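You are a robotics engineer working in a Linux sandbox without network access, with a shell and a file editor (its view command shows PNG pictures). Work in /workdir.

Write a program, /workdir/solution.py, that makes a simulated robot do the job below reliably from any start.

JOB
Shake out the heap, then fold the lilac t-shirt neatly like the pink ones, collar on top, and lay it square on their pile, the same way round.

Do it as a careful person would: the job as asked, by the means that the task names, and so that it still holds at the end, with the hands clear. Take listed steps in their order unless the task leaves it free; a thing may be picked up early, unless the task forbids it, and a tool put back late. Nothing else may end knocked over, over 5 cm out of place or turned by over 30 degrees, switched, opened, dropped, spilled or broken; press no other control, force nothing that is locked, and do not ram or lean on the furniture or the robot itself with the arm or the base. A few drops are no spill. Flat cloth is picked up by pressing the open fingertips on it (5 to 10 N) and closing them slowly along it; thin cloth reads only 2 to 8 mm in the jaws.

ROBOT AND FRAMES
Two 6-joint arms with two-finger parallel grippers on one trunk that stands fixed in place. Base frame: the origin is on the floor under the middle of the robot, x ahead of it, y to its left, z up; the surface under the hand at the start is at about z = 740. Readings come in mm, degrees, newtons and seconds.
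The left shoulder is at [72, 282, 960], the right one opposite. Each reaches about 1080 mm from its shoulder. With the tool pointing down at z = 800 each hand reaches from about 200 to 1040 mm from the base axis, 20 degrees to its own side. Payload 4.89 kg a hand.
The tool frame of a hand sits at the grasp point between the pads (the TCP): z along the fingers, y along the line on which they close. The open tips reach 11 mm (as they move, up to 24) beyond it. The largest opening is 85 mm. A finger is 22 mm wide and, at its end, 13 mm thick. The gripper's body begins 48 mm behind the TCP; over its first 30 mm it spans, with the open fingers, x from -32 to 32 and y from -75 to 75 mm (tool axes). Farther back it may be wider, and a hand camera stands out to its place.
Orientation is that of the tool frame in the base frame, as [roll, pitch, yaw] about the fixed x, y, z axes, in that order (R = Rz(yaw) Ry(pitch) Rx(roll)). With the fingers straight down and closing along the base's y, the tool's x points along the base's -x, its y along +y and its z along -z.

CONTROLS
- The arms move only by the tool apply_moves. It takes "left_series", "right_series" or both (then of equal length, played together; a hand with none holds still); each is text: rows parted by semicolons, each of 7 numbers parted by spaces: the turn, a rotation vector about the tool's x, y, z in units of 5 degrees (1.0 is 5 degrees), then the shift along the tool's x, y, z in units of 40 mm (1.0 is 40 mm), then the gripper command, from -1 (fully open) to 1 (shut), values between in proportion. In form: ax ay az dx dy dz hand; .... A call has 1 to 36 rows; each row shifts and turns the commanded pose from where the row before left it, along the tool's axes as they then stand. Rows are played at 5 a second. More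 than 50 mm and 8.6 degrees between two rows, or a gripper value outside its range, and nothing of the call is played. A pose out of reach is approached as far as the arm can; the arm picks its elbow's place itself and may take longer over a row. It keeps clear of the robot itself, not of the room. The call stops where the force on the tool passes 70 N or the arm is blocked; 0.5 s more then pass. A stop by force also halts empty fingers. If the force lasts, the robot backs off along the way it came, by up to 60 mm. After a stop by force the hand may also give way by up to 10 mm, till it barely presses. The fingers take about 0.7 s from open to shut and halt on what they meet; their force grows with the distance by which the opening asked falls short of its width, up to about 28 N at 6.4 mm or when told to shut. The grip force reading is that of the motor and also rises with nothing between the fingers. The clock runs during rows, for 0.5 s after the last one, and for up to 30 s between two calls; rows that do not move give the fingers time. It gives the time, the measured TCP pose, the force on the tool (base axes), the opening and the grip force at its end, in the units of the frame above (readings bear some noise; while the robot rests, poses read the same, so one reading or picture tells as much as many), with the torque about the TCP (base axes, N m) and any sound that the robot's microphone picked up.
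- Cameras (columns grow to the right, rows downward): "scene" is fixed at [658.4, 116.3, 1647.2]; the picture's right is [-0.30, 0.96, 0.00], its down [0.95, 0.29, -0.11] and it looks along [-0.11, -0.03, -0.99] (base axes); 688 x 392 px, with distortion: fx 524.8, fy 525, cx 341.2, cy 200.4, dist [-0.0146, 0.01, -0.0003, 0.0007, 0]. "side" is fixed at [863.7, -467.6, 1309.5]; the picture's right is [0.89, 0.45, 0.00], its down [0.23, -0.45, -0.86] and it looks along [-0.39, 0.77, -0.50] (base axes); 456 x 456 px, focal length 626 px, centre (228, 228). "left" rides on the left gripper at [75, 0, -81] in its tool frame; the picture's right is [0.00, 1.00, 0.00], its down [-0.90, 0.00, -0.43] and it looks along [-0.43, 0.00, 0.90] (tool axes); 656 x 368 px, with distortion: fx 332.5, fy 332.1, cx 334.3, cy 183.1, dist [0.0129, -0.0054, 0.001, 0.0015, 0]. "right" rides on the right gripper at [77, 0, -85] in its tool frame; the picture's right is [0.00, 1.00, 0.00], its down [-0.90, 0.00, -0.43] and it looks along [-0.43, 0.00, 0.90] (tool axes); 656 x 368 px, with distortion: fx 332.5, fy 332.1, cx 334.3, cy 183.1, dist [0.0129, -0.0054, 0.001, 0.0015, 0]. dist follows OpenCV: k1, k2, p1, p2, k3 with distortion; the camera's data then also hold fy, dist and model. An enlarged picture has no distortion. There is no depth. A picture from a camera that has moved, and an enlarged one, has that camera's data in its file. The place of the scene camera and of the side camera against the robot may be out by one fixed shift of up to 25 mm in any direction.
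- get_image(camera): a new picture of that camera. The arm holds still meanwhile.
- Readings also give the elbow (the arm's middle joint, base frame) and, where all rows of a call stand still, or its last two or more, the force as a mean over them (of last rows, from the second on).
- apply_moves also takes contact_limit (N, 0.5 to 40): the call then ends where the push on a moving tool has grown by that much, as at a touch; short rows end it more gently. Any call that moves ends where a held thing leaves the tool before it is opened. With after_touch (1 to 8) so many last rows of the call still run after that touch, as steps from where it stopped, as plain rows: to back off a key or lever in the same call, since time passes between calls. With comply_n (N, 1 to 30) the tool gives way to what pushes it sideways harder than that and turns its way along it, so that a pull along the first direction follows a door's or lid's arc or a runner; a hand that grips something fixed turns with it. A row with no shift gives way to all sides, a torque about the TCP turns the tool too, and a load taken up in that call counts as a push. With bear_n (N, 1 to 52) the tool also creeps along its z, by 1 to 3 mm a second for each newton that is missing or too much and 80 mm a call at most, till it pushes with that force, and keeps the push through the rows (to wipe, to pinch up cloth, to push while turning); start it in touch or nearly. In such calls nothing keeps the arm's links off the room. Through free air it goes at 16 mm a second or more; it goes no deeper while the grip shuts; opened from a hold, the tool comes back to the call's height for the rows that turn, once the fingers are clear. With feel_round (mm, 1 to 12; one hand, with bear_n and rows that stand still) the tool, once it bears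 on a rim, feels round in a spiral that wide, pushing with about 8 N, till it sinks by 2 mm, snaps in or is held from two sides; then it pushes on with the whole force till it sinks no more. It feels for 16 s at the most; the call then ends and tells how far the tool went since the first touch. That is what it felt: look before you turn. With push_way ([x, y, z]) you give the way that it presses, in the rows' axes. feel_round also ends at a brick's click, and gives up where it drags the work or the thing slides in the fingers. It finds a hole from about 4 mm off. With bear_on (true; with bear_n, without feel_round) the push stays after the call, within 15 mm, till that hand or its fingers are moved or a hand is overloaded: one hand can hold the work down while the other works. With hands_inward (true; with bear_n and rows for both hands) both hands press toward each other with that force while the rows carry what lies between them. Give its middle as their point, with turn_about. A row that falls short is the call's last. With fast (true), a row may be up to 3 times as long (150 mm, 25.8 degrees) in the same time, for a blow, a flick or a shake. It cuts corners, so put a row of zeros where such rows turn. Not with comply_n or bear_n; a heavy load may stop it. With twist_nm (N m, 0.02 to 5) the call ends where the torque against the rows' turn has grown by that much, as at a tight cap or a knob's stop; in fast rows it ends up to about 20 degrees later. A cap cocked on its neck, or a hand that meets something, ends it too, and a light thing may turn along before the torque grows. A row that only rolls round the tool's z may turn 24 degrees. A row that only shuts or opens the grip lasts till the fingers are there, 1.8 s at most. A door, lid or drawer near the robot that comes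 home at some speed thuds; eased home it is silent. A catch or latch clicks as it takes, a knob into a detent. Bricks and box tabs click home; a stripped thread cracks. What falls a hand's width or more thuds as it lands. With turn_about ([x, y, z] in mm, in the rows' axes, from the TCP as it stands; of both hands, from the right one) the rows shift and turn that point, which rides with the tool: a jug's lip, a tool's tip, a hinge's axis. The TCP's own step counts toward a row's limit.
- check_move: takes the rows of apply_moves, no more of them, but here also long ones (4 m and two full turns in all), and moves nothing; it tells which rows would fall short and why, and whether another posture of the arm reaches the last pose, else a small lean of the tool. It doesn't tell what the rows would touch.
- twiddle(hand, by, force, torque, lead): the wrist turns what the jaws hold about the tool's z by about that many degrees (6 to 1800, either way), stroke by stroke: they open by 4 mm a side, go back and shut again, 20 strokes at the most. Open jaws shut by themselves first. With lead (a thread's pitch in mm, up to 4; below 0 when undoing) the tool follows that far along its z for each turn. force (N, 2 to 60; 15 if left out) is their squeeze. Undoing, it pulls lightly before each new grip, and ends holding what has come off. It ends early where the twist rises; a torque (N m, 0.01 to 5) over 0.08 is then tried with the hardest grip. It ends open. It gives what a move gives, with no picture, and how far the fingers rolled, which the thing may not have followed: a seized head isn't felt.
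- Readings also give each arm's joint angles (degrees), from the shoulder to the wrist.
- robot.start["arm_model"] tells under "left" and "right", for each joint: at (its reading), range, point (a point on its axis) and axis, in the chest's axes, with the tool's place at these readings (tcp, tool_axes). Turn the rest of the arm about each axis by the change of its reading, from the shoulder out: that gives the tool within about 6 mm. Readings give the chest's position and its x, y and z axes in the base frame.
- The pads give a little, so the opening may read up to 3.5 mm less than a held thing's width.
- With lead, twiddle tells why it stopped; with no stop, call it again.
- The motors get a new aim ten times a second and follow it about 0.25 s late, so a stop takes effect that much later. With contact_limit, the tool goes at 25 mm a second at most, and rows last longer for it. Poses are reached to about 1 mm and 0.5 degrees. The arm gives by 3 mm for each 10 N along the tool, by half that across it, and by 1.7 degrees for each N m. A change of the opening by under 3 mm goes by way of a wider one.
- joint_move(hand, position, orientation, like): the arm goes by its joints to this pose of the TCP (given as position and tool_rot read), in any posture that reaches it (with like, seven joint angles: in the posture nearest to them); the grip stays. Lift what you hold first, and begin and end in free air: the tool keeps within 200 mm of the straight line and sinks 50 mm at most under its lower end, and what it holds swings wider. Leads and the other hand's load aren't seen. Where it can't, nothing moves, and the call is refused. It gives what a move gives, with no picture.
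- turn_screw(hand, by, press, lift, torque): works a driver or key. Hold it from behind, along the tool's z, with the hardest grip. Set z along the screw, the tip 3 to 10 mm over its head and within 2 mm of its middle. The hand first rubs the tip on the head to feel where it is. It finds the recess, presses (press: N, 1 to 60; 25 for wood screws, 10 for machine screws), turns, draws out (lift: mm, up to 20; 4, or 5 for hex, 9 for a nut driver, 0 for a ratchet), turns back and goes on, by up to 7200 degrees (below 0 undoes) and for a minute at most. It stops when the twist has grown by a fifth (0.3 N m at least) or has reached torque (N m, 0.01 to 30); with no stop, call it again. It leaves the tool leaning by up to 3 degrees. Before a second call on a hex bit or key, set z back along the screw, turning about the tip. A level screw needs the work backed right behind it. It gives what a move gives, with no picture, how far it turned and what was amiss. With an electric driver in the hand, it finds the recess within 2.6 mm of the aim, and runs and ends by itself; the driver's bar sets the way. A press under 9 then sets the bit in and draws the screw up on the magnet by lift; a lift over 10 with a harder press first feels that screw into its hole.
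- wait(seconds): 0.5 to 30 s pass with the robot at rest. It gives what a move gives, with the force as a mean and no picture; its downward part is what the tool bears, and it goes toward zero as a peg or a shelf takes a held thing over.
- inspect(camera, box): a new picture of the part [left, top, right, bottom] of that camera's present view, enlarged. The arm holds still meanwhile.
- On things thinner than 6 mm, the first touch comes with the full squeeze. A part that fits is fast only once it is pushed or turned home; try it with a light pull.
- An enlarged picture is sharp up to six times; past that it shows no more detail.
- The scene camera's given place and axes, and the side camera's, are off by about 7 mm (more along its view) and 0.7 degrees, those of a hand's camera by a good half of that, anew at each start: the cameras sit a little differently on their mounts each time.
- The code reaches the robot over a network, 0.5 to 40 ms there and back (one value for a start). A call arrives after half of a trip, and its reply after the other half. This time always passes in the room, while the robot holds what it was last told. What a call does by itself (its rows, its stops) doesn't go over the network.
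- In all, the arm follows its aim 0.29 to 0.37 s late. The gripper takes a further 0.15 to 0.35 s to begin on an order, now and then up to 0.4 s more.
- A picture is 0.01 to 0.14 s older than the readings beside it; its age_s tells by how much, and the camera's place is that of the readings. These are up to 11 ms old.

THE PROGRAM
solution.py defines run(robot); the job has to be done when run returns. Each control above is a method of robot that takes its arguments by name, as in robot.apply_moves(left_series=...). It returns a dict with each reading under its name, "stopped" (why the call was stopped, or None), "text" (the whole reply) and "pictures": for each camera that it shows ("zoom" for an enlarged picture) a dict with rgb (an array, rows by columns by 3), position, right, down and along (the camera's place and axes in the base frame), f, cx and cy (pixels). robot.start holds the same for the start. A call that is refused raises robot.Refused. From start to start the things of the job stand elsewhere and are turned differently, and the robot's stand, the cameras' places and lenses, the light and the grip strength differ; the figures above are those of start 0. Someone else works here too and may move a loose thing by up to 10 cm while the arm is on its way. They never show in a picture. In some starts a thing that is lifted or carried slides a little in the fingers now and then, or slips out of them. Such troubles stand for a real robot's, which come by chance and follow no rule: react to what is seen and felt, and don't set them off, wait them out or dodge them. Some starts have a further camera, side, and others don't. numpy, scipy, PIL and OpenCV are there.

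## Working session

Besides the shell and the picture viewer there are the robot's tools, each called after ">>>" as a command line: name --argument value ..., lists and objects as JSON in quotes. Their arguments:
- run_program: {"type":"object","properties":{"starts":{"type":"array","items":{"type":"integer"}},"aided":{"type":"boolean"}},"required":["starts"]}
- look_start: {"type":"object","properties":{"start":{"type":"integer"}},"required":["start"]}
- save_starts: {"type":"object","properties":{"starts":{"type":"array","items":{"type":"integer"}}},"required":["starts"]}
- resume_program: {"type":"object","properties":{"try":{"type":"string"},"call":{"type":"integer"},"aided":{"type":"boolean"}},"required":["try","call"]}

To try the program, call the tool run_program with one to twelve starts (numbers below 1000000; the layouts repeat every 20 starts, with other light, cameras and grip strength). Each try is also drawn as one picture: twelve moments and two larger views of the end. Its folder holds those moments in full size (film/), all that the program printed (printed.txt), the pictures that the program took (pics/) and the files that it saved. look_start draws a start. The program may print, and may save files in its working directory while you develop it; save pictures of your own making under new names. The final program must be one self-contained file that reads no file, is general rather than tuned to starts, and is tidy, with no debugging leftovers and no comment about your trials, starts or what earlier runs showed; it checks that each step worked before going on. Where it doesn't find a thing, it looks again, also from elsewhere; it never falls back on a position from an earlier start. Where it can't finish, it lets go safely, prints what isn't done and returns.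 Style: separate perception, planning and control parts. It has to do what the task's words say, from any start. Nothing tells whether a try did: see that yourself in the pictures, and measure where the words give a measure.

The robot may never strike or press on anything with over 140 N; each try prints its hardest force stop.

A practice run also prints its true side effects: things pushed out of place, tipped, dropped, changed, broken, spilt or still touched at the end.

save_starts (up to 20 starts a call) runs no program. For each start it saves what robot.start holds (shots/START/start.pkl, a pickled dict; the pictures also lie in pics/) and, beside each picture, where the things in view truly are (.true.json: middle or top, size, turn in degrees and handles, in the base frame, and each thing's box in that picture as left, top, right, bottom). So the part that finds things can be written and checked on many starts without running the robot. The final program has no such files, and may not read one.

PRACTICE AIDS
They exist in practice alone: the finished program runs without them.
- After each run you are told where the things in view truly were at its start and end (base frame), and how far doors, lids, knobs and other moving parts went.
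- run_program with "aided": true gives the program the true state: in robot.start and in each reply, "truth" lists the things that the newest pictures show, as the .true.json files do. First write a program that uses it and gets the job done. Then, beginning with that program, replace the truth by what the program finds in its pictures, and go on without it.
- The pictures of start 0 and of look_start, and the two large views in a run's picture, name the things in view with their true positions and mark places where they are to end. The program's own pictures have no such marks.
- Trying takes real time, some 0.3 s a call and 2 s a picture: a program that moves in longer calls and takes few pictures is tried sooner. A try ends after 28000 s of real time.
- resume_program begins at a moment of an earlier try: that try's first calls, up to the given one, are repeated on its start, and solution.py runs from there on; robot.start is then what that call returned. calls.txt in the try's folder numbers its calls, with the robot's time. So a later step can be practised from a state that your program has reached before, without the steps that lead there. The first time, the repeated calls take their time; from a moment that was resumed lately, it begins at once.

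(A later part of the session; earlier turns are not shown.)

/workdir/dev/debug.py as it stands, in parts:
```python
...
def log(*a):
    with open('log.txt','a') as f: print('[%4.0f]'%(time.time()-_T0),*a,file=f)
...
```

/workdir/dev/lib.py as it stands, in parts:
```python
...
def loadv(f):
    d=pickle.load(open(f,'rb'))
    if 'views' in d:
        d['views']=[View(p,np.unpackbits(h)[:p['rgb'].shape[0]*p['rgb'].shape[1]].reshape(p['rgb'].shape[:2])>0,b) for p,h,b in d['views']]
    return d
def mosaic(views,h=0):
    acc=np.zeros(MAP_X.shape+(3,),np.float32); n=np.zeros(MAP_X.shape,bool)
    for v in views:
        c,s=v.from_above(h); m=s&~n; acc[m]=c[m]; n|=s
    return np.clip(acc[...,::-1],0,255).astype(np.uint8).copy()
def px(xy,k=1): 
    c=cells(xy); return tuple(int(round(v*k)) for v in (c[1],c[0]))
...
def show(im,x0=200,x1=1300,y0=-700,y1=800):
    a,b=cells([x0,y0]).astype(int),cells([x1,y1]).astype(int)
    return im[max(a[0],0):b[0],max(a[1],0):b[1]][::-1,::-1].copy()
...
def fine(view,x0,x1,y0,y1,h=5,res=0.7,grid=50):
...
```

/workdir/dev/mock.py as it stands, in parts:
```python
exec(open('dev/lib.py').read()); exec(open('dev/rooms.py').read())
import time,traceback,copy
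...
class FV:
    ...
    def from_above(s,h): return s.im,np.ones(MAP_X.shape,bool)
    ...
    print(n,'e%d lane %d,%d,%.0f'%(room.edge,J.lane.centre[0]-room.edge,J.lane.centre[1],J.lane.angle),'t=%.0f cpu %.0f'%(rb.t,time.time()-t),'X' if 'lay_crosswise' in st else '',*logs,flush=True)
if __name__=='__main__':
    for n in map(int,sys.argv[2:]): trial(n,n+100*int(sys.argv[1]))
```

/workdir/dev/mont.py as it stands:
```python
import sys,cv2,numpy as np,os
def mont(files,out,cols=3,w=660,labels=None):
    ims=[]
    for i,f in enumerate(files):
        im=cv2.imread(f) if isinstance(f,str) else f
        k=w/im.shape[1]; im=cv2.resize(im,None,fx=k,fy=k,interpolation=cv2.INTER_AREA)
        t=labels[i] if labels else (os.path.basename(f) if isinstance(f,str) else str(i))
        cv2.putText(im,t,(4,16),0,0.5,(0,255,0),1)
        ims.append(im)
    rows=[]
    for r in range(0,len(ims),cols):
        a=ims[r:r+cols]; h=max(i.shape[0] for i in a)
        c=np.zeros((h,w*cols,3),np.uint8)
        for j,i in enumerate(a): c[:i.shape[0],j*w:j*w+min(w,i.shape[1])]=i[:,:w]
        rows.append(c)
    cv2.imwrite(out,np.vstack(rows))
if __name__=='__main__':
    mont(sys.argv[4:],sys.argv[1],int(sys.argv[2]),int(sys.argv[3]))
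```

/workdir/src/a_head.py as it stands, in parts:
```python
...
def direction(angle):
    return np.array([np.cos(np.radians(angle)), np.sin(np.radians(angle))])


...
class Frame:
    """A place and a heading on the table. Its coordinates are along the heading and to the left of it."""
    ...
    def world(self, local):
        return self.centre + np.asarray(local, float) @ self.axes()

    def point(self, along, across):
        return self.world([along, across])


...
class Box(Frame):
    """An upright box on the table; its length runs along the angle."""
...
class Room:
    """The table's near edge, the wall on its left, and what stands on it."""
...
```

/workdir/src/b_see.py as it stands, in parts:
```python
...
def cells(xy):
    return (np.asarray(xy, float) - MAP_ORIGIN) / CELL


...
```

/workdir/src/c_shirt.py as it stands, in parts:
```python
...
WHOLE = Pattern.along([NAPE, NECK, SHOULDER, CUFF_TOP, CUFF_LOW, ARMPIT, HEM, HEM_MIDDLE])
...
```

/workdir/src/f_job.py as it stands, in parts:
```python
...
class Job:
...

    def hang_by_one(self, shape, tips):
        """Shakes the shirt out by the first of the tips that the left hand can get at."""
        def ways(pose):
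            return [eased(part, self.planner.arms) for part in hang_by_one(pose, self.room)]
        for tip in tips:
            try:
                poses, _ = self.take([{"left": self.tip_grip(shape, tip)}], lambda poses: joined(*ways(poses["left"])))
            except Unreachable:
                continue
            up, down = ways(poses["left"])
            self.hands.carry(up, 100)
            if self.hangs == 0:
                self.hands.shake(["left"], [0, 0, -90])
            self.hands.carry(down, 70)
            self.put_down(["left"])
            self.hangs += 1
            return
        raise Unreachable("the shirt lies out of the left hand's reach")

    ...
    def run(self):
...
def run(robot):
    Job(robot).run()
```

>>> run_program --starts '[0,1,2,4,5,6,7,9,10,13,14,17]'

```text
start 0: the program ran to its end; ended at 190 s after 157 calls; force stops 0; side effects: tee is still touched; picture: runs/009_start0/film.png
truly, at the start (base frame, mm): lilac t-shirt middle [716.0, 115.0, 772.0]; folded pink t-shirt middle [703.0, -290.0, 771.0], turned -96.0 degrees; folded pink t-shirt middle [712.0, -292.0, 750.0], turned -98.0 degrees
truly, at the end (base frame, mm): lilac t-shirt middle [742.0, 50.0, 746.0]; folded pink t-shirt middle [712.0, -292.0, 750.0], turned -98.0 degrees; folded pink t-shirt middle [703.0, -290.0, 771.0], turned -96.0 degrees; white laundry basket middle [892.0, 431.0, 790.0], turned 179.0 degrees
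ended t=190 Trouble the shirt could not be spread flat

start 1: the program ran to its end; ended at 173 s after 149 calls; force stops 0; side effects: tee is still touched; picture: runs/009_start1/film.png
truly, at the start (base frame, mm): lilac t-shirt middle [646.0, 193.0, 772.0]; folded pink t-shirt middle [653.0, -238.0, 771.0], turned -102.0 degrees; folded pink t-shirt middle [662.0, -241.0, 750.0], turned -104.0 degrees
truly, at the end (base frame, mm): lilac t-shirt middle [522.0, 172.0, 747.0]; folded pink t-shirt middle [662.0, -241.0, 750.0], turned -104.0 degrees; folded pink t-shirt middle [653.0, -238.0, 771.0], turned -102.0 degrees; white laundry basket middle [865.0, 519.0, 790.0], turned 172.0 degrees
Trying again: the left hand has no hold of the shirt.
Trying again: the left hand has no hold of the shirt.
ended t=173 Trouble the shirt could not be spread flat

start 2: the program ran to its end; ended at 5 s after 8 calls; force stops 0; side effects: none; picture: runs/009_start2/film.png
truly, at the start (base frame, mm): lilac t-shirt middle [642.0, 86.0, 772.0]; white laundry basket middle [780.0, 418.0, 790.0], turned 178.0 degrees; folded pink t-shirt middle [665.0, -301.0, 771.0], turned -112.0 degrees; folded pink t-shirt middle [675.0, -297.0, 750.0], turned -115.0 degrees
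truly, at the end (base frame, mm): lilac t-shirt middle [642.0, 86.0, 772.0]; folded pink t-shirt middle [665.0, -301.0, 771.0], turned -112.0 degrees; folded pink t-shirt middle [675.0, -297.0, 750.0], turned -115.0 degrees
ended t=5 AttributeError 'NoneType' object has no attribute 'centre'

start 4: the program ran to its end; ended at 2 s after 4 calls; force stops 0; side effects: none; picture: runs/009_start4/film.png
truly, at the start (base frame, mm): lilac t-shirt middle [671.0, 151.0, 770.0]; folded pink t-shirt middle [684.0, -287.0, 771.0], turned -58.0 degrees; folded pink t-shirt middle [689.0, -278.0, 750.0], turned -60.0 degrees; white laundry basket middle [848.0, 452.0, 790.0], turned 155.0 degrees
truly, at the end (base frame, mm): lilac t-shirt middle [671.0, 151.0, 770.0]
ended t=2 TypeError unsupported operand type(s) for -: 'NoneType' and 'int'

start 5: the program ran to its end; ended at 4 s after 8 calls; force stops 0; side effects: none; picture: runs/009_start5/film.png
truly, at the start (base frame, mm): lilac t-shirt middle [611.0, 109.0, 772.0]; white laundry basket middle [784.0, 412.0, 790.0], turned 170.0 degrees; folded pink t-shirt middle [623.0, -353.0, 771.0], turned -84.0 degrees; folded pink t-shirt middle [635.0, -344.0, 750.0], turned -87.0 degrees
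truly, at the end (base frame, mm): lilac t-shirt middle [611.0, 109.0, 772.0]; folded pink t-shirt middle [623.0, -353.0, 771.0], turned -84.0 degrees; folded pink t-shirt middle [635.0, -344.0, 750.0], turned -87.0 degrees
ended t=4 AttributeError 'NoneType' object has no attribute 'centre'

start 6: the program ran to its end; ended at 5 s after 8 calls; force stops 0; side effects: none; picture: runs/009_start6/film.png
truly, at the start (base frame, mm): lilac t-shirt middle [674.0, 95.0, 770.0]; folded pink t-shirt middle [688.0, -320.0, 771.0], turned -85.0 degrees; folded pink t-shirt middle [701.0, -311.0, 750.0], turned -88.0 degrees; white laundry basket middle [850.0, 428.0, 790.0], turned -169.0 degrees
truly, at the end (base frame, mm): lilac t-shirt middle [674.0, 95.0, 770.0]; folded pink t-shirt middle [688.0, -320.0, 771.0], turned -85.0 degrees; folded pink t-shirt middle [701.0, -311.0, 750.0], turned -88.0 degrees
ended t=5 AttributeError 'NoneType' object has no attribute 'centre'

start 7: the program ran to its end; ended at 186 s after 158 calls; force stops 0; side effects: tee is still touched; picture: runs/009_start7/film.png
truly, at the start (base frame, mm): lilac t-shirt middle [672.0, 198.0, 770.0]; folded pink t-shirt middle [682.0, -244.0, 771.0], turned -72.0 degrees; folded pink t-shirt middle [692.0, -230.0, 750.0], turned -75.0 degrees; white laundry basket middle [887.0, 501.0, 790.0], turned -169.0 degrees
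truly, at the end (base frame, mm): lilac t-shirt middle [740.0, 139.0, 747.0]; white laundry basket middle [887.0, 501.0, 790.0], turned -169.0 degrees; folded pink t-shirt middle [692.0, -230.0, 750.0], turned -75.0 degrees; folded pink t-shirt middle [682.0, -244.0, 771.0], turned -72.0 degrees
ended t=186 Trouble the shirt could not be spread flat

start 9: the program ran to its end; ended at 145 s after 133 calls; force stops 0; side effects: tee is still touched; picture: runs/009_start9/film.png
truly, at the start (base frame, mm): lilac t-shirt middle [577.0, 193.0, 770.0]; folded pink t-shirt middle [605.0, -225.0, 771.0], turned -77.0 degrees; folded pink t-shirt middle [616.0, -213.0, 750.0], turned -80.0 degrees; white laundry basket middle [788.0, 486.0, 790.0], turned 171.0 degrees
truly, at the end (base frame, mm): lilac t-shirt middle [398.0, 76.0, 726.0]; folded pink t-shirt middle [605.0, -225.0, 771.0], turned -77.0 degrees; folded pink t-shirt middle [616.0, -213.0, 750.0], turned -80.0 degrees; white laundry basket middle [788.0, 486.0, 790.0], turned 171.0 degrees
Trying again: the right hand has no hold of the shirt.
Trying again: the right hand has no hold of the shirt.
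Trying again: the right hand has no hold of the shirt.
Trying again: the right hand has no hold of the shirt.
ended t=145 Trouble the shirt could not be spread flat

start 10: the program ran to its end; ended at 162 s after 147 calls; force stops 0; side effects: tee is still touched; picture: runs/009_start10/film.png
truly, at the start (base frame, mm): lilac t-shirt middle [747.0, 150.0, 772.0]; folded pink t-shirt middle [779.0, -282.0, 771.0], turned -76.0 degrees; folded pink t-shirt middle [789.0, -269.0, 750.0], turned -78.0 degrees
truly, at the end (base frame, mm): lilac t-shirt middle [608.0, 78.0, 749.0]; folded pink t-shirt middle [789.0, -269.0, 750.0], turned -78.0 degrees; folded pink t-shirt middle [779.0, -282.0, 771.0], turned -76.0 degrees; white laundry basket middle [942.0, 432.0, 790.0], turned -176.0 degrees
Trying again: the right hand has no hold of the shirt.
Trying again: the right hand has no hold of the shirt.
ended t=162 Trouble the shirt could not be spread flat

start 13: the program ran to its end; ended at 186 s after 161 calls; force stops 0; side effects: tee is still touched; picture: runs/009_start13/film.png
truly, at the start (base frame, mm): lilac t-shirt middle [625.0, 94.0, 770.0]; folded pink t-shirt middle [615.0, -298.0, 771.0], turned -64.0 degrees; folded pink t-shirt middle [622.0, -290.0, 750.0], turned -66.0 degrees; white laundry basket middle [815.0, 447.0, 790.0], turned 177.0 degrees
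truly, at the end (base frame, mm): lilac t-shirt middle [478.0, 94.0, 751.0]; folded pink t-shirt middle [622.0, -290.0, 750.0], turned -66.0 degrees; folded pink t-shirt middle [615.0, -298.0, 771.0], turned -64.0 degrees; white laundry basket middle [815.0, 447.0, 790.0], turned 177.0 degrees
ended t=186 Trouble the shirt could not be spread flat

start 14: the program ran to its end; ended at 188 s after 158 calls; force stops 0; side effects: tee is still touched; picture: runs/009_start14/film.png
truly, at the start (base frame, mm): lilac t-shirt middle [575.0, 206.0, 770.0]; white laundry basket middle [728.0, 526.0, 790.0], turned 171.0 degrees; folded pink t-shirt middle [628.0, -253.0, 771.0], turned -88.0 degrees; folded pink t-shirt middle [637.0, -248.0, 750.0], turned -90.0 degrees
truly, at the end (base frame, mm): lilac t-shirt middle [649.0, 131.0, 747.0]; folded pink t-shirt middle [637.0, -248.0, 750.0], turned -90.0 degrees; white laundry basket middle [728.0, 526.0, 790.0], turned 171.0 degrees; folded pink t-shirt middle [628.0, -253.0, 771.0], turned -88.0 degrees
ended t=188 Trouble the shirt could not be spread flat

start 17: the program ran to its end; ended at 124 s after 119 calls; force stops 0; side effects: tee is still touched; picture: runs/009_start17/film.png
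truly, at the start (base frame, mm): lilac t-shirt middle [609.0, 102.0, 772.0]; folded pink t-shirt middle [620.0, -298.0, 771.0], turned -88.0 degrees; folded pink t-shirt middle [629.0, -293.0, 750.0], turned -91.0 degrees
truly, at the end (base frame, mm): lilac t-shirt middle [519.0, 82.0, 744.0]; folded pink t-shirt middle [620.0, -298.0, 771.0], turned -88.0 degrees; folded pink t-shirt middle [629.0, -293.0, 750.0], turned -91.0 degrees; white laundry basket middle [884.0, 407.0, 790.0], turned 177.0 degrees
Trying again: the left hand has no hold of the shirt.
Trying again: the left hand has no hold of the shirt.
Trying again: the left hand has no hold of the shirt.
Trying again: the left hand has no hold of the shirt.
Trying again: the left hand has no hold of the shirt.
Trying again: the left hand has no hold of the shirt.
ended t=124 Trouble the shirt could not be spread flat
```

```bash
cd /workdir; cat > dev/seq.py <<'E'
exec(open('dev/lib.py').read())
import re
def room_of(d):
    r=d['room']; return Room(r['edge'],r['wall'],*(Box(**{k:v for k,v in r[n].items()}) if r[n] else None for n in('pile','basket')))
def steps(run):
    """per overview dump: following actions and pinches"""
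    out={}; cur=None
    for l in open(f'{run}/log.txt'):
        m=re.search(r'dump (\d+_\w+)',l)
        if m: cur=out.setdefault(m.group(1),dict(act=[],pin=[]))
        elif cur is not None:
            m=re.search(r'(>>|!!) (\w+)',l)
            if m and m.group(2)!='improve': cur['act'].append(('!' if m.group(1)=='!!' else '')+m.group(2).replace('hang_by_','').replace('lay_by_','').replace('lay_',''))
            if 'PINCH' in l: cur['pin']+= [(h,int(a),int(b),int(y)) for h,a,b,y in re.findall(r"'(l|r)\w+': \(\[(-?\d+), (-?\d+), \d+\], (-?\d+)",l)]
    return out
def tiles(run,k=0.75,only=None):
    T=[]; S=steps(run)
    for i,(name,st) in enumerate(S.items()):
        if only and i+1 not in only: continue
        d=loadv(f'{run}/{name}.pkl')
        if not d.get('views'): continue
        room=room_of(d); im=mosaic(d['views'],4); lane=Frame(**d['lane'])
        for p in lane.world(WHOLE.points[::3]): cv2.circle(im,px(p),0,(0,255,0),-1)
        for h,x,y,yaw in st['pin']:
            v=20*direction(yaw+90); cv2.line(im,px(np.array([x,y])-v),px(np.array([x,y])+v),(0,0,255) if h=='r' else (255,255,0),2)
        t=show(im,room.edge-50,room.edge+610,room.wall-930,room.wall-90); t=cv2.resize(t,(int(420*k),int(330*k)),interpolation=cv2.INTER_AREA if k<1 else cv2.INTER_CUBIC)
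        cv2.putText(t,run.split('start')[1]+':'+name[:2]+' '+' '.join(st['act']),(3,12),0,0.42,(0,255,255),1); T.append(t)
    return T
def sheet(T,cols):
    T=T+[np.zeros_like(T[0])]*(-len(T)%cols); return np.vstack([np.hstack(T[i:i+cols]) for i in range(0,len(T),cols)])
if __name__=='__main__':
    b=sys.argv[1]; k=float(os.environ.get('K',0.7)); cols=int(os.environ.get('C',5)); T=[]
    for s in sys.argv[2:]:
        s,_,o=s.partition(':'); t=tiles(f'runs/{b}_start{s}',k,[int(x) for x in o.split(',')] if o else None)
        T+=t+([np.zeros_like(t[0])]*(-len(t)%cols) if not o and t else [])
    cv2.imwrite('tmp/seq.png',sheet(T,cols))
E
python3 dev/seq.py 009 0 7 14; grep -v '^\[.*\] #' runs/009_start0/log.txt | head -50 | cut -c1-160
```

```text
[   0] >> survey
[  14] area 29892 flower 0 cut False
[  14] dump 01_ov
[  14] >> improve
[  14] >> hang_by_one
[  16] PINCH {'left': ([784, 7, 740], 31, [0, 0], 40)}
[  74] snap 20
[ 146] snap 24
[ 178] area 65424 flower 0 cut False
[ 178] dump 02_ov
[ 178] >> improve
[ 178] >> hang_by_one
[ 180] PINCH {'left': ([698, -85, 740], 14, [0, 0], 40)}
[ 257] snap 37
[ 304] snap 40
[ 335] area 62952 flower 0 cut False
[ 335] dump 03_ov
[ 335] >> improve
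[ 335] >> hang_by_two
[ 338] PINCH {'left': ([603, 375, 744], 43, [18, 16], 40), 'right': ([690, -69, 740], -9, [0, 0], 40)}
[ 415] snap 53
[ 500] snap 58
[ 534] area 71092 flower 0 cut False
[ 534] dump 04_ov
[ 534] >> improve
[ 535] >> hang_by_one
[ 538] PINCH {'left': ([662, -92, 740], -112, [0, 0], 40)}
[ 592] snap 71
[ 650] snap 74
[ 670] area 53724 flower 0 cut False
[ 670] dump 05_ov
[ 670] >> improve
[ 670] >> hang_by_two
[ 673] PINCH {'left': ([602, 371, 745], 30, [28, 16], 40), 'right': ([828, -53, 740], 32, [0, 0], 40)}
[ 751] snap 87
[ 865] snap 92
[ 908] area 120240 flower 0 cut False
[ 908] dump 06_ov
[ 908] >> improve
[ 908] >> lay_by_hem
[ 911] PINCH {'left': ([845, 162, 740], -12, [0, 0], 40), 'right': ([781, -133, 740], -12, [0, 0], 40)}
[ 969] snap 105
[1050] snap 109
[1071] area 159216 flower 6344 cut False
[1071] dump 07_ov
[1071] >> improve
[1071] >> lay_crosswise
[1074] PINCH {'left': ([959, 128, 743], -13, [16, -4], 40), 'right': ([892, -153, 740], -13, [0, 0], 40)}
[1149] snap 122
[1175] area 94304 flower 0 cut False
```

View /workdir/tmp/seq.png

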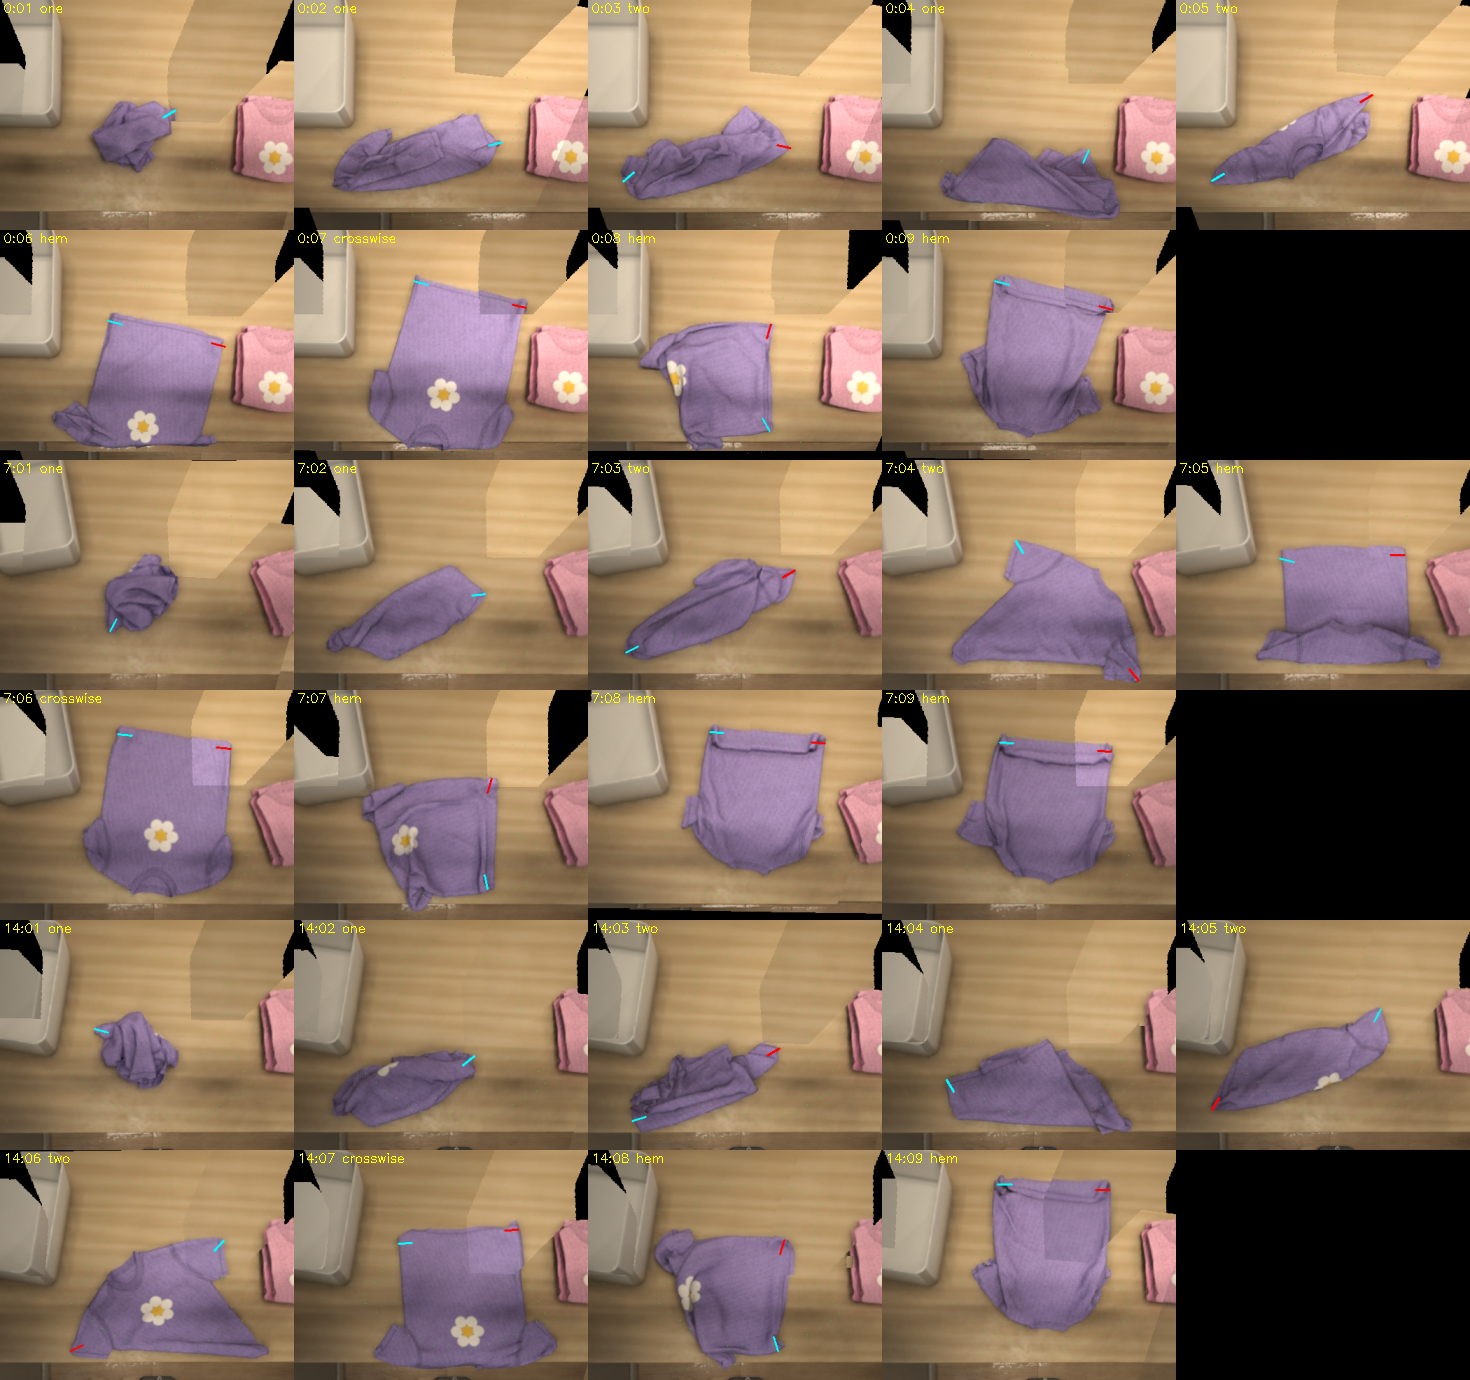

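```bash
cd /workdir; python3 dev/seq.py 009 1 10 13; cp tmp/seq.png tmp/seq1.png; python3 dev/seq.py 009 9 17
```

```text
(no output)
```

View /workdir/tmp/seq1.png

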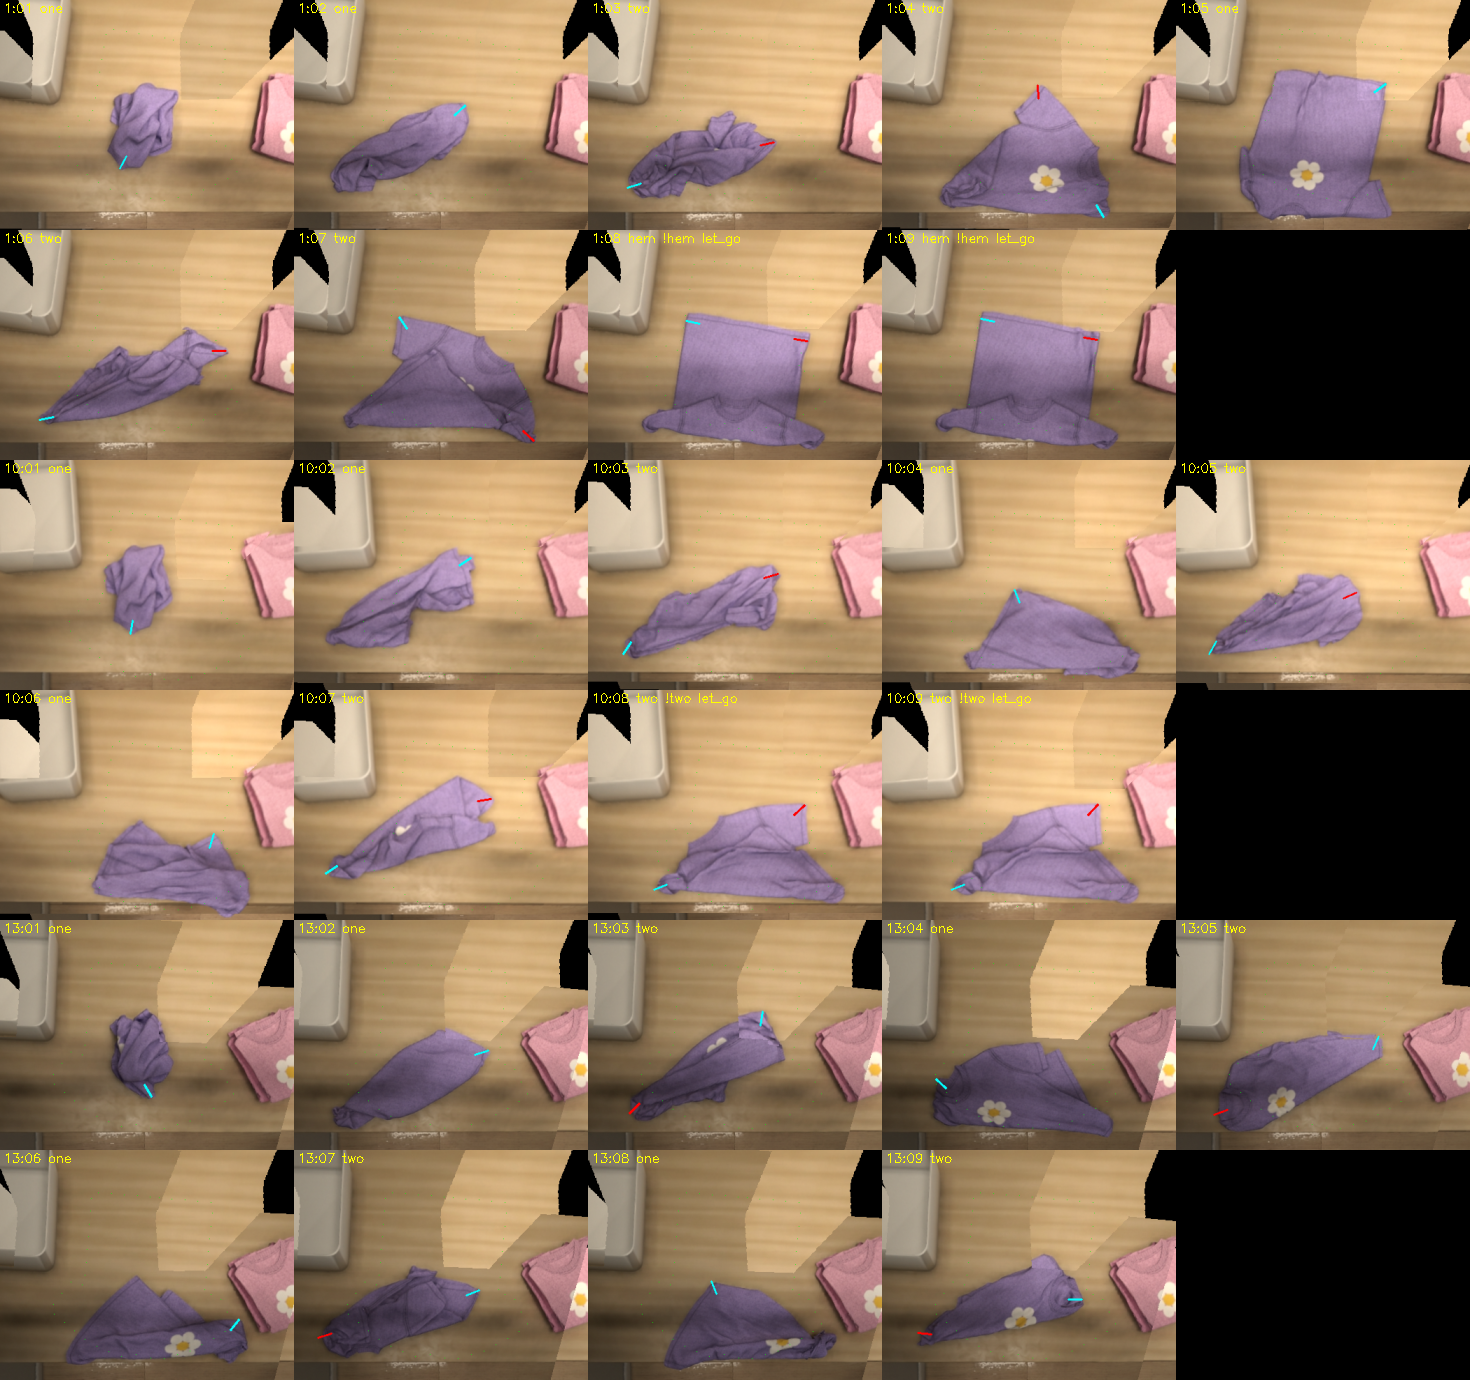

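View /workdir/tmp/seq.png

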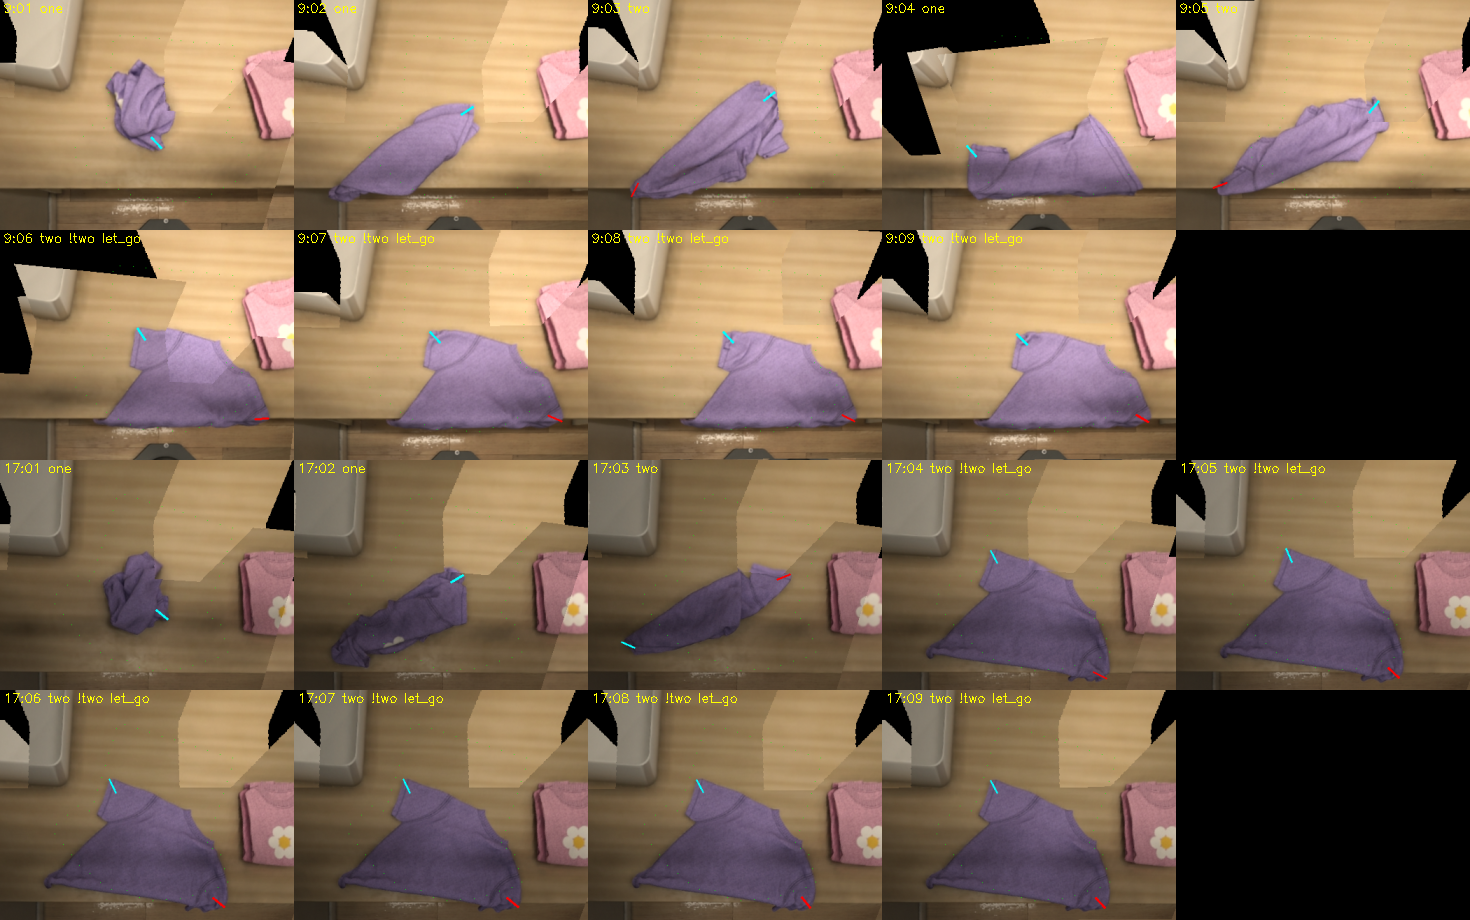

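```bash
cd /workdir; for s in 17 1 10 7; do echo == $s; grep -A2 PINCH runs/009_start$s/log.txt | grep -v '^--' | cut -c8-200 | tail -15 | grep -v "rows  |"; done; sed -n 1,200p runs/009_start17/calls.txt | sed -n '52,60p' | cut -c1-250
```

```text
== 17
PINCH {'left': ([731, 164, 741], -67, [-3, 7], 40), 'right': ([394, -135, 741], -45, [-6, 6], 40)}
#78 t=82.5 (+1.4, 14s) 4 rows {'bear_n': 6.0} | L [717, 157, 769] f[0, -1, -1] o0.0 g23 | R [408, -125, 773] f[0, 0, 0] o0.2 g29
PINCH {'left': ([729, 165, 741], -66, [-3, 7], 40), 'right': ([395, -138, 741], -41, [-6, 5], 40)}
#88 t=91.7 (+1.4, 12s) 4 rows {'bear_n': 6.0} | L [716, 155, 768] f[0, 0, 0] o0.0 g29 | R [410, -125, 769] f[0, 0, 0] o2.1 g36
PINCH {'left': ([729, 165, 741], -65, [-3, 7], 40), 'right': ([395, -138, 741], -41, [-6, 5], 40)}
#98 t=101.9 (+1.4, 13s) 4 rows {'bear_n': 6.0} | L [717, 159, 771] f[0, 0, 0] o0.2 g26 | R [408, -128, 770] f[0, 0, 0] o1.8 g36
PINCH {'left': ([729, 167, 741], -63, [-4, 7], 40), 'right': ([395, -136, 740], -50, [0, 0], 40)}
#108 t=113.0 (+1.4, 15s) 4 rows {'bear_n': 6.0} | L [716, 157, 771] f[0, 0, 0] o0.0 g26 | R [407, -128, 768] f[0, 0, 0] o2.2 g36
PINCH {'left': ([727, 167, 741], -63, [-4, 7], 40), 'right': ([394, -137, 741], -46, [-6, 6], 40)}
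#118 t=122.2 (+1.5, 12s) 4 rows {'bear_n': 6.0} | L [712, 158, 774] f[0, 0, 0] o0.3 g26 | R [406, -128, 771] f[0, 0, 0] o2.3 g36
== 1
PINCH {'left': ([754, 8, 740], 34, [0, 0], 40)}
#86 t=98.1 (+2.3, 18s) 4 rows {'bear_n': 6.0} | L [748, 21, 766] f[-1, 1, 9] o3.2 g5
PINCH {'left': ([466, 458, 743], 13, [-16, -4], 40), 'right': ([660, -35, 740], 2, [0, 0], 40)}
#102 t=115.9 (+2.2, 22s) 4 rows {'bear_n': 6.0} | L [472, 441, 772] f[0, 1, 2] o2.9 g33 | R [660, -15, 768] f[1, 1, 5] o4.7 g10
PINCH {'left': ([740, 279, 740], -54, [0, 0], 40), 'right': ([416, -79, 740], -42, [0, 0], 40)}
#120 t=137.1 (+2.9, 28s) 4 rows {'bear_n': 6.0} | L [730, 268, 766] f[-2, 0, 10] o3.5 g11 | R [430, -65, 768] f[0, 1, 5] o4.1 g33
PINCH {'left': ([742, 291, 740], -10, [0, 0], 40), 'right': ([691, -17, 740], -10, [0, 0], 40)}
#138 t=156.4 (+1.5, 12s) 4 rows {'bear_n': 6.0} | L [740, 273, 768] f[0, 1, 0] o0.0 g25 | R [694, -3, 767] f[0, -1, 5] o3.2 g33
PINCH {'left': ([748, 289, 740], -11, [0, 0], 40), 'right': ([695, -5, 740], -11, [0, 0], 40)}
#148 t=170.2 (+2.3, 15s) 4 rows {'bear_n': 6.0} | L [746, 274, 772] f[0, 0, -1] o0.0 g26 | R [702, 16, 766] f[0, 0, 9] o3.8 g33
== 10
PINCH {'left': ([570, 434, 743], 60, [8, 14], 40), 'right': ([720, 42, 740], 23, [0, 0], 40)}
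#84 t=88.5 (+1.5, 21s) 4 rows {'bear_n': 6.0} | L [580, 421, 770] f[0, 0, 1] o3.5 g37 | R [715, 55, 773] f[0, 0, 5] o5.7 g37
PINCH {'left': ([676, -66, 740], -105, [0, 0], 40)}
#102 t=110.4 (+1.5, 16s) 4 rows {'bear_n': 6.0} | L [660, -62, 769] f[0, -1, 0] o2.7 g37
PINCH {'left': ([593, 432, 744], 32, [20, 13], 40), 'right': ([793, -5, 740], 11, [0, 0], 40)}
#118 t=129.9 (+2.9, 34s) 4 rows {'bear_n': 6.0} | L [592, 412, 772] f[1, 0, 1] o4.1 g37 | R [792, 11, 767] f[0, 0, 6] o2.8 g10
PINCH {'left': ([543, 332, 740], 19, [0, 0], 40), 'right': ([764, -65, 740], 43, [0, 0], 40)}
#136 t=149.1 (+1.5, 11s) 4 rows {'bear_n': 6.0} | L [548, 317, 771] f[0, 0, 2] o3.9 g37 | R [752, -52, 768] f[0, -1, 0] o0.0 g30
PINCH {'left': ([543, 322, 740], 20, [0, 0], 40), 'right': ([765, -64, 740], 46, [0, 0], 40)}
#146 t=160.7 (+1.5, 15s) 4 rows {'bear_n': 6.0} | L [547, 308, 772] f[-1, 1, 2] o4.2 g37 | R [752, -51, 770] f[0, 0, 0] o0.1 g29
== 7
PINCH {'left': ([771, 278, 744], -14, [-23, 6], 40), 'right': ([786, -38, 740], 1, [0, 0], 40)}
#86 t=90.3 (+2.5, 25s) 4 rows {'bear_n': 6.0} | L [774, 261, 770] f[0, 0, 9] o4.8 g19 | R [786, -22, 770] f[0, -1, 4] o4.4 g42
PINCH {'left': ([930, 238, 740], -8, [0, 0], 40), 'right': ([892, -44, 741], -8, [8, -1], 40)}
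#103 t=110.9 (+2.3, 30s) 4 rows {'bear_n': 6.0} | L [930, 221, 768] f[0, -1, 10] o6.4 g19 | R [892, -28, 771] f[-1, -2, 4] o5.1 g42
PINCH {'left': ([508, 46, 740], -76, [0, 0], 40), 'right': ([784, 36, 740], 74, [0, 0], 40)}
#116 t=127.7 (+2.2, 23s) 4 rows {'bear_n': 6.0} | L [525, 49, 768] f[1, 0, 9] o5.8 g27 | R [769, 40, 769] f[1, 0, 4] o5.5 g42
PINCH {'left': ([937, 227, 741], -5, [8, -1], 40), 'right': ([907, -63, 741], -5, [8, -1], 40)}
#133 t=151.3 (+2.2, 18s) 4 rows {'bear_n': 6.0} | L [934, 212, 770] f[0, 0, 8] o4.7 g42 | R [906, -48, 772] f[0, -1, 2] o4.5 g42
PINCH {'left': ([907, 239, 740], -5, [0, 0], 40), 'right': ([883, -41, 741], -5, [8, -1], 40)}
#150 t=174.1 (+2.2, 24s) 4 rows {'bear_n': 6.0} | L [905, 222, 769] f[-1, 1, 7] o6.7 g23 | R [882, -24, 771] f[0, -1, 3] o4.3 g42
52 51.7 s apply_moves
53 51.7 s get_image
54 54.4 s apply_moves
55 56.6 s apply_moves
56 56.8 s check_move
57 60.5 s apply_moves
58 60.6 s get_image
59 62.0 s apply_moves
60 62.1 s check_move
```

```bash
cd /workdir; cat > dev/zoom.py <<'E'
exec(open('dev/seq.py').read().split("if __name__")[0])
def zoom(run,i,res=1.1,h=5,box=None,which=None):
    d=loadv(glob.glob(f'{run}/{i:02d}_*.pkl')[0]); room=room_of(d); lane=Frame(**d['lane']); c=lane.point(230,0)
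    if box=='pile': c=room.pile.centre; r=(190,190)
    elif box is None: r=(290,300)
    else: r=box
    vs=d['views']; 
    def seen(v): return v.from_above(h)[1][int(cells(c)[0])-100:int(cells(c)[0])+100,max(int(cells(c)[1])-120,0):int(cells(c)[1])+120].mean()
    v=max(vs,key=seen) if which is None else vs[which]
    im=fine(v,c[0]-r[0],c[0]+r[0],c[1]-r[1],c[1]+r[1],h,res,50).astype(np.float32)
    im=np.clip(im*min(2.0,135/im.mean()),0,255).astype(np.uint8)
    cv2.putText(im,run.split('start')[1]+':%d'%i,(30,30),0,0.6,(0,255,255),2)
    return im[:int(2*r[0]/res),:int(2*r[1]/res)].copy()
if __name__=='__main__':
    b=sys.argv[1]; T=[]
    for s in sys.argv[2:]:
        s,_,o=s.partition(':'); T+=[zoom(f'runs/{b}_start{s}',int(i),float(os.environ.get('R',1.2)),float(os.environ.get('H',5)),os.environ.get('B')) for i in o.split(',')]
    cv2.imwrite('tmp/zoom.png',sheet(T,int(os.environ.get('C',3))))
E
python3 dev/zoom.py 009 0:7,9 7:6,7,8 14:9; grep -E "snap|>>" runs/009_start7/log.txt | tr '\n' ' ' | sed 's/\[ *[0-9]*\]//g'; ls runs/009_start7/pics | grep side.png | tr '\n' ' '
```

```text
 >> survey  >> improve  >> hang_by_one  snap 20  snap 24  >> improve  >> hang_by_one  snap 37  snap 40  >> improve  >> hang_by_two  snap 53  snap 58  >> improve  >> hang_by_two  snap 71  snap 76  >> improve  >> lay_by_hem  snap 89  snap 93  >> improve  >> lay_crosswise  snap 106  >> improve  >> lay_by_hem  snap 119  snap 123  >> improve  >> lay_by_hem  snap 136  snap 140  >> improve  >> lay_by_hem  snap 153  snap 157 000_side.png 023_side.png 028_side.png 043_side.png 047_side.png 062_side.png 068_side.png 083_side.png 089_side.png 104_side.png 109_side.png 124_side.png 139_side.png 144_side.png 159_side.png 163_side.png 178_side.png 183_side.png 
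```

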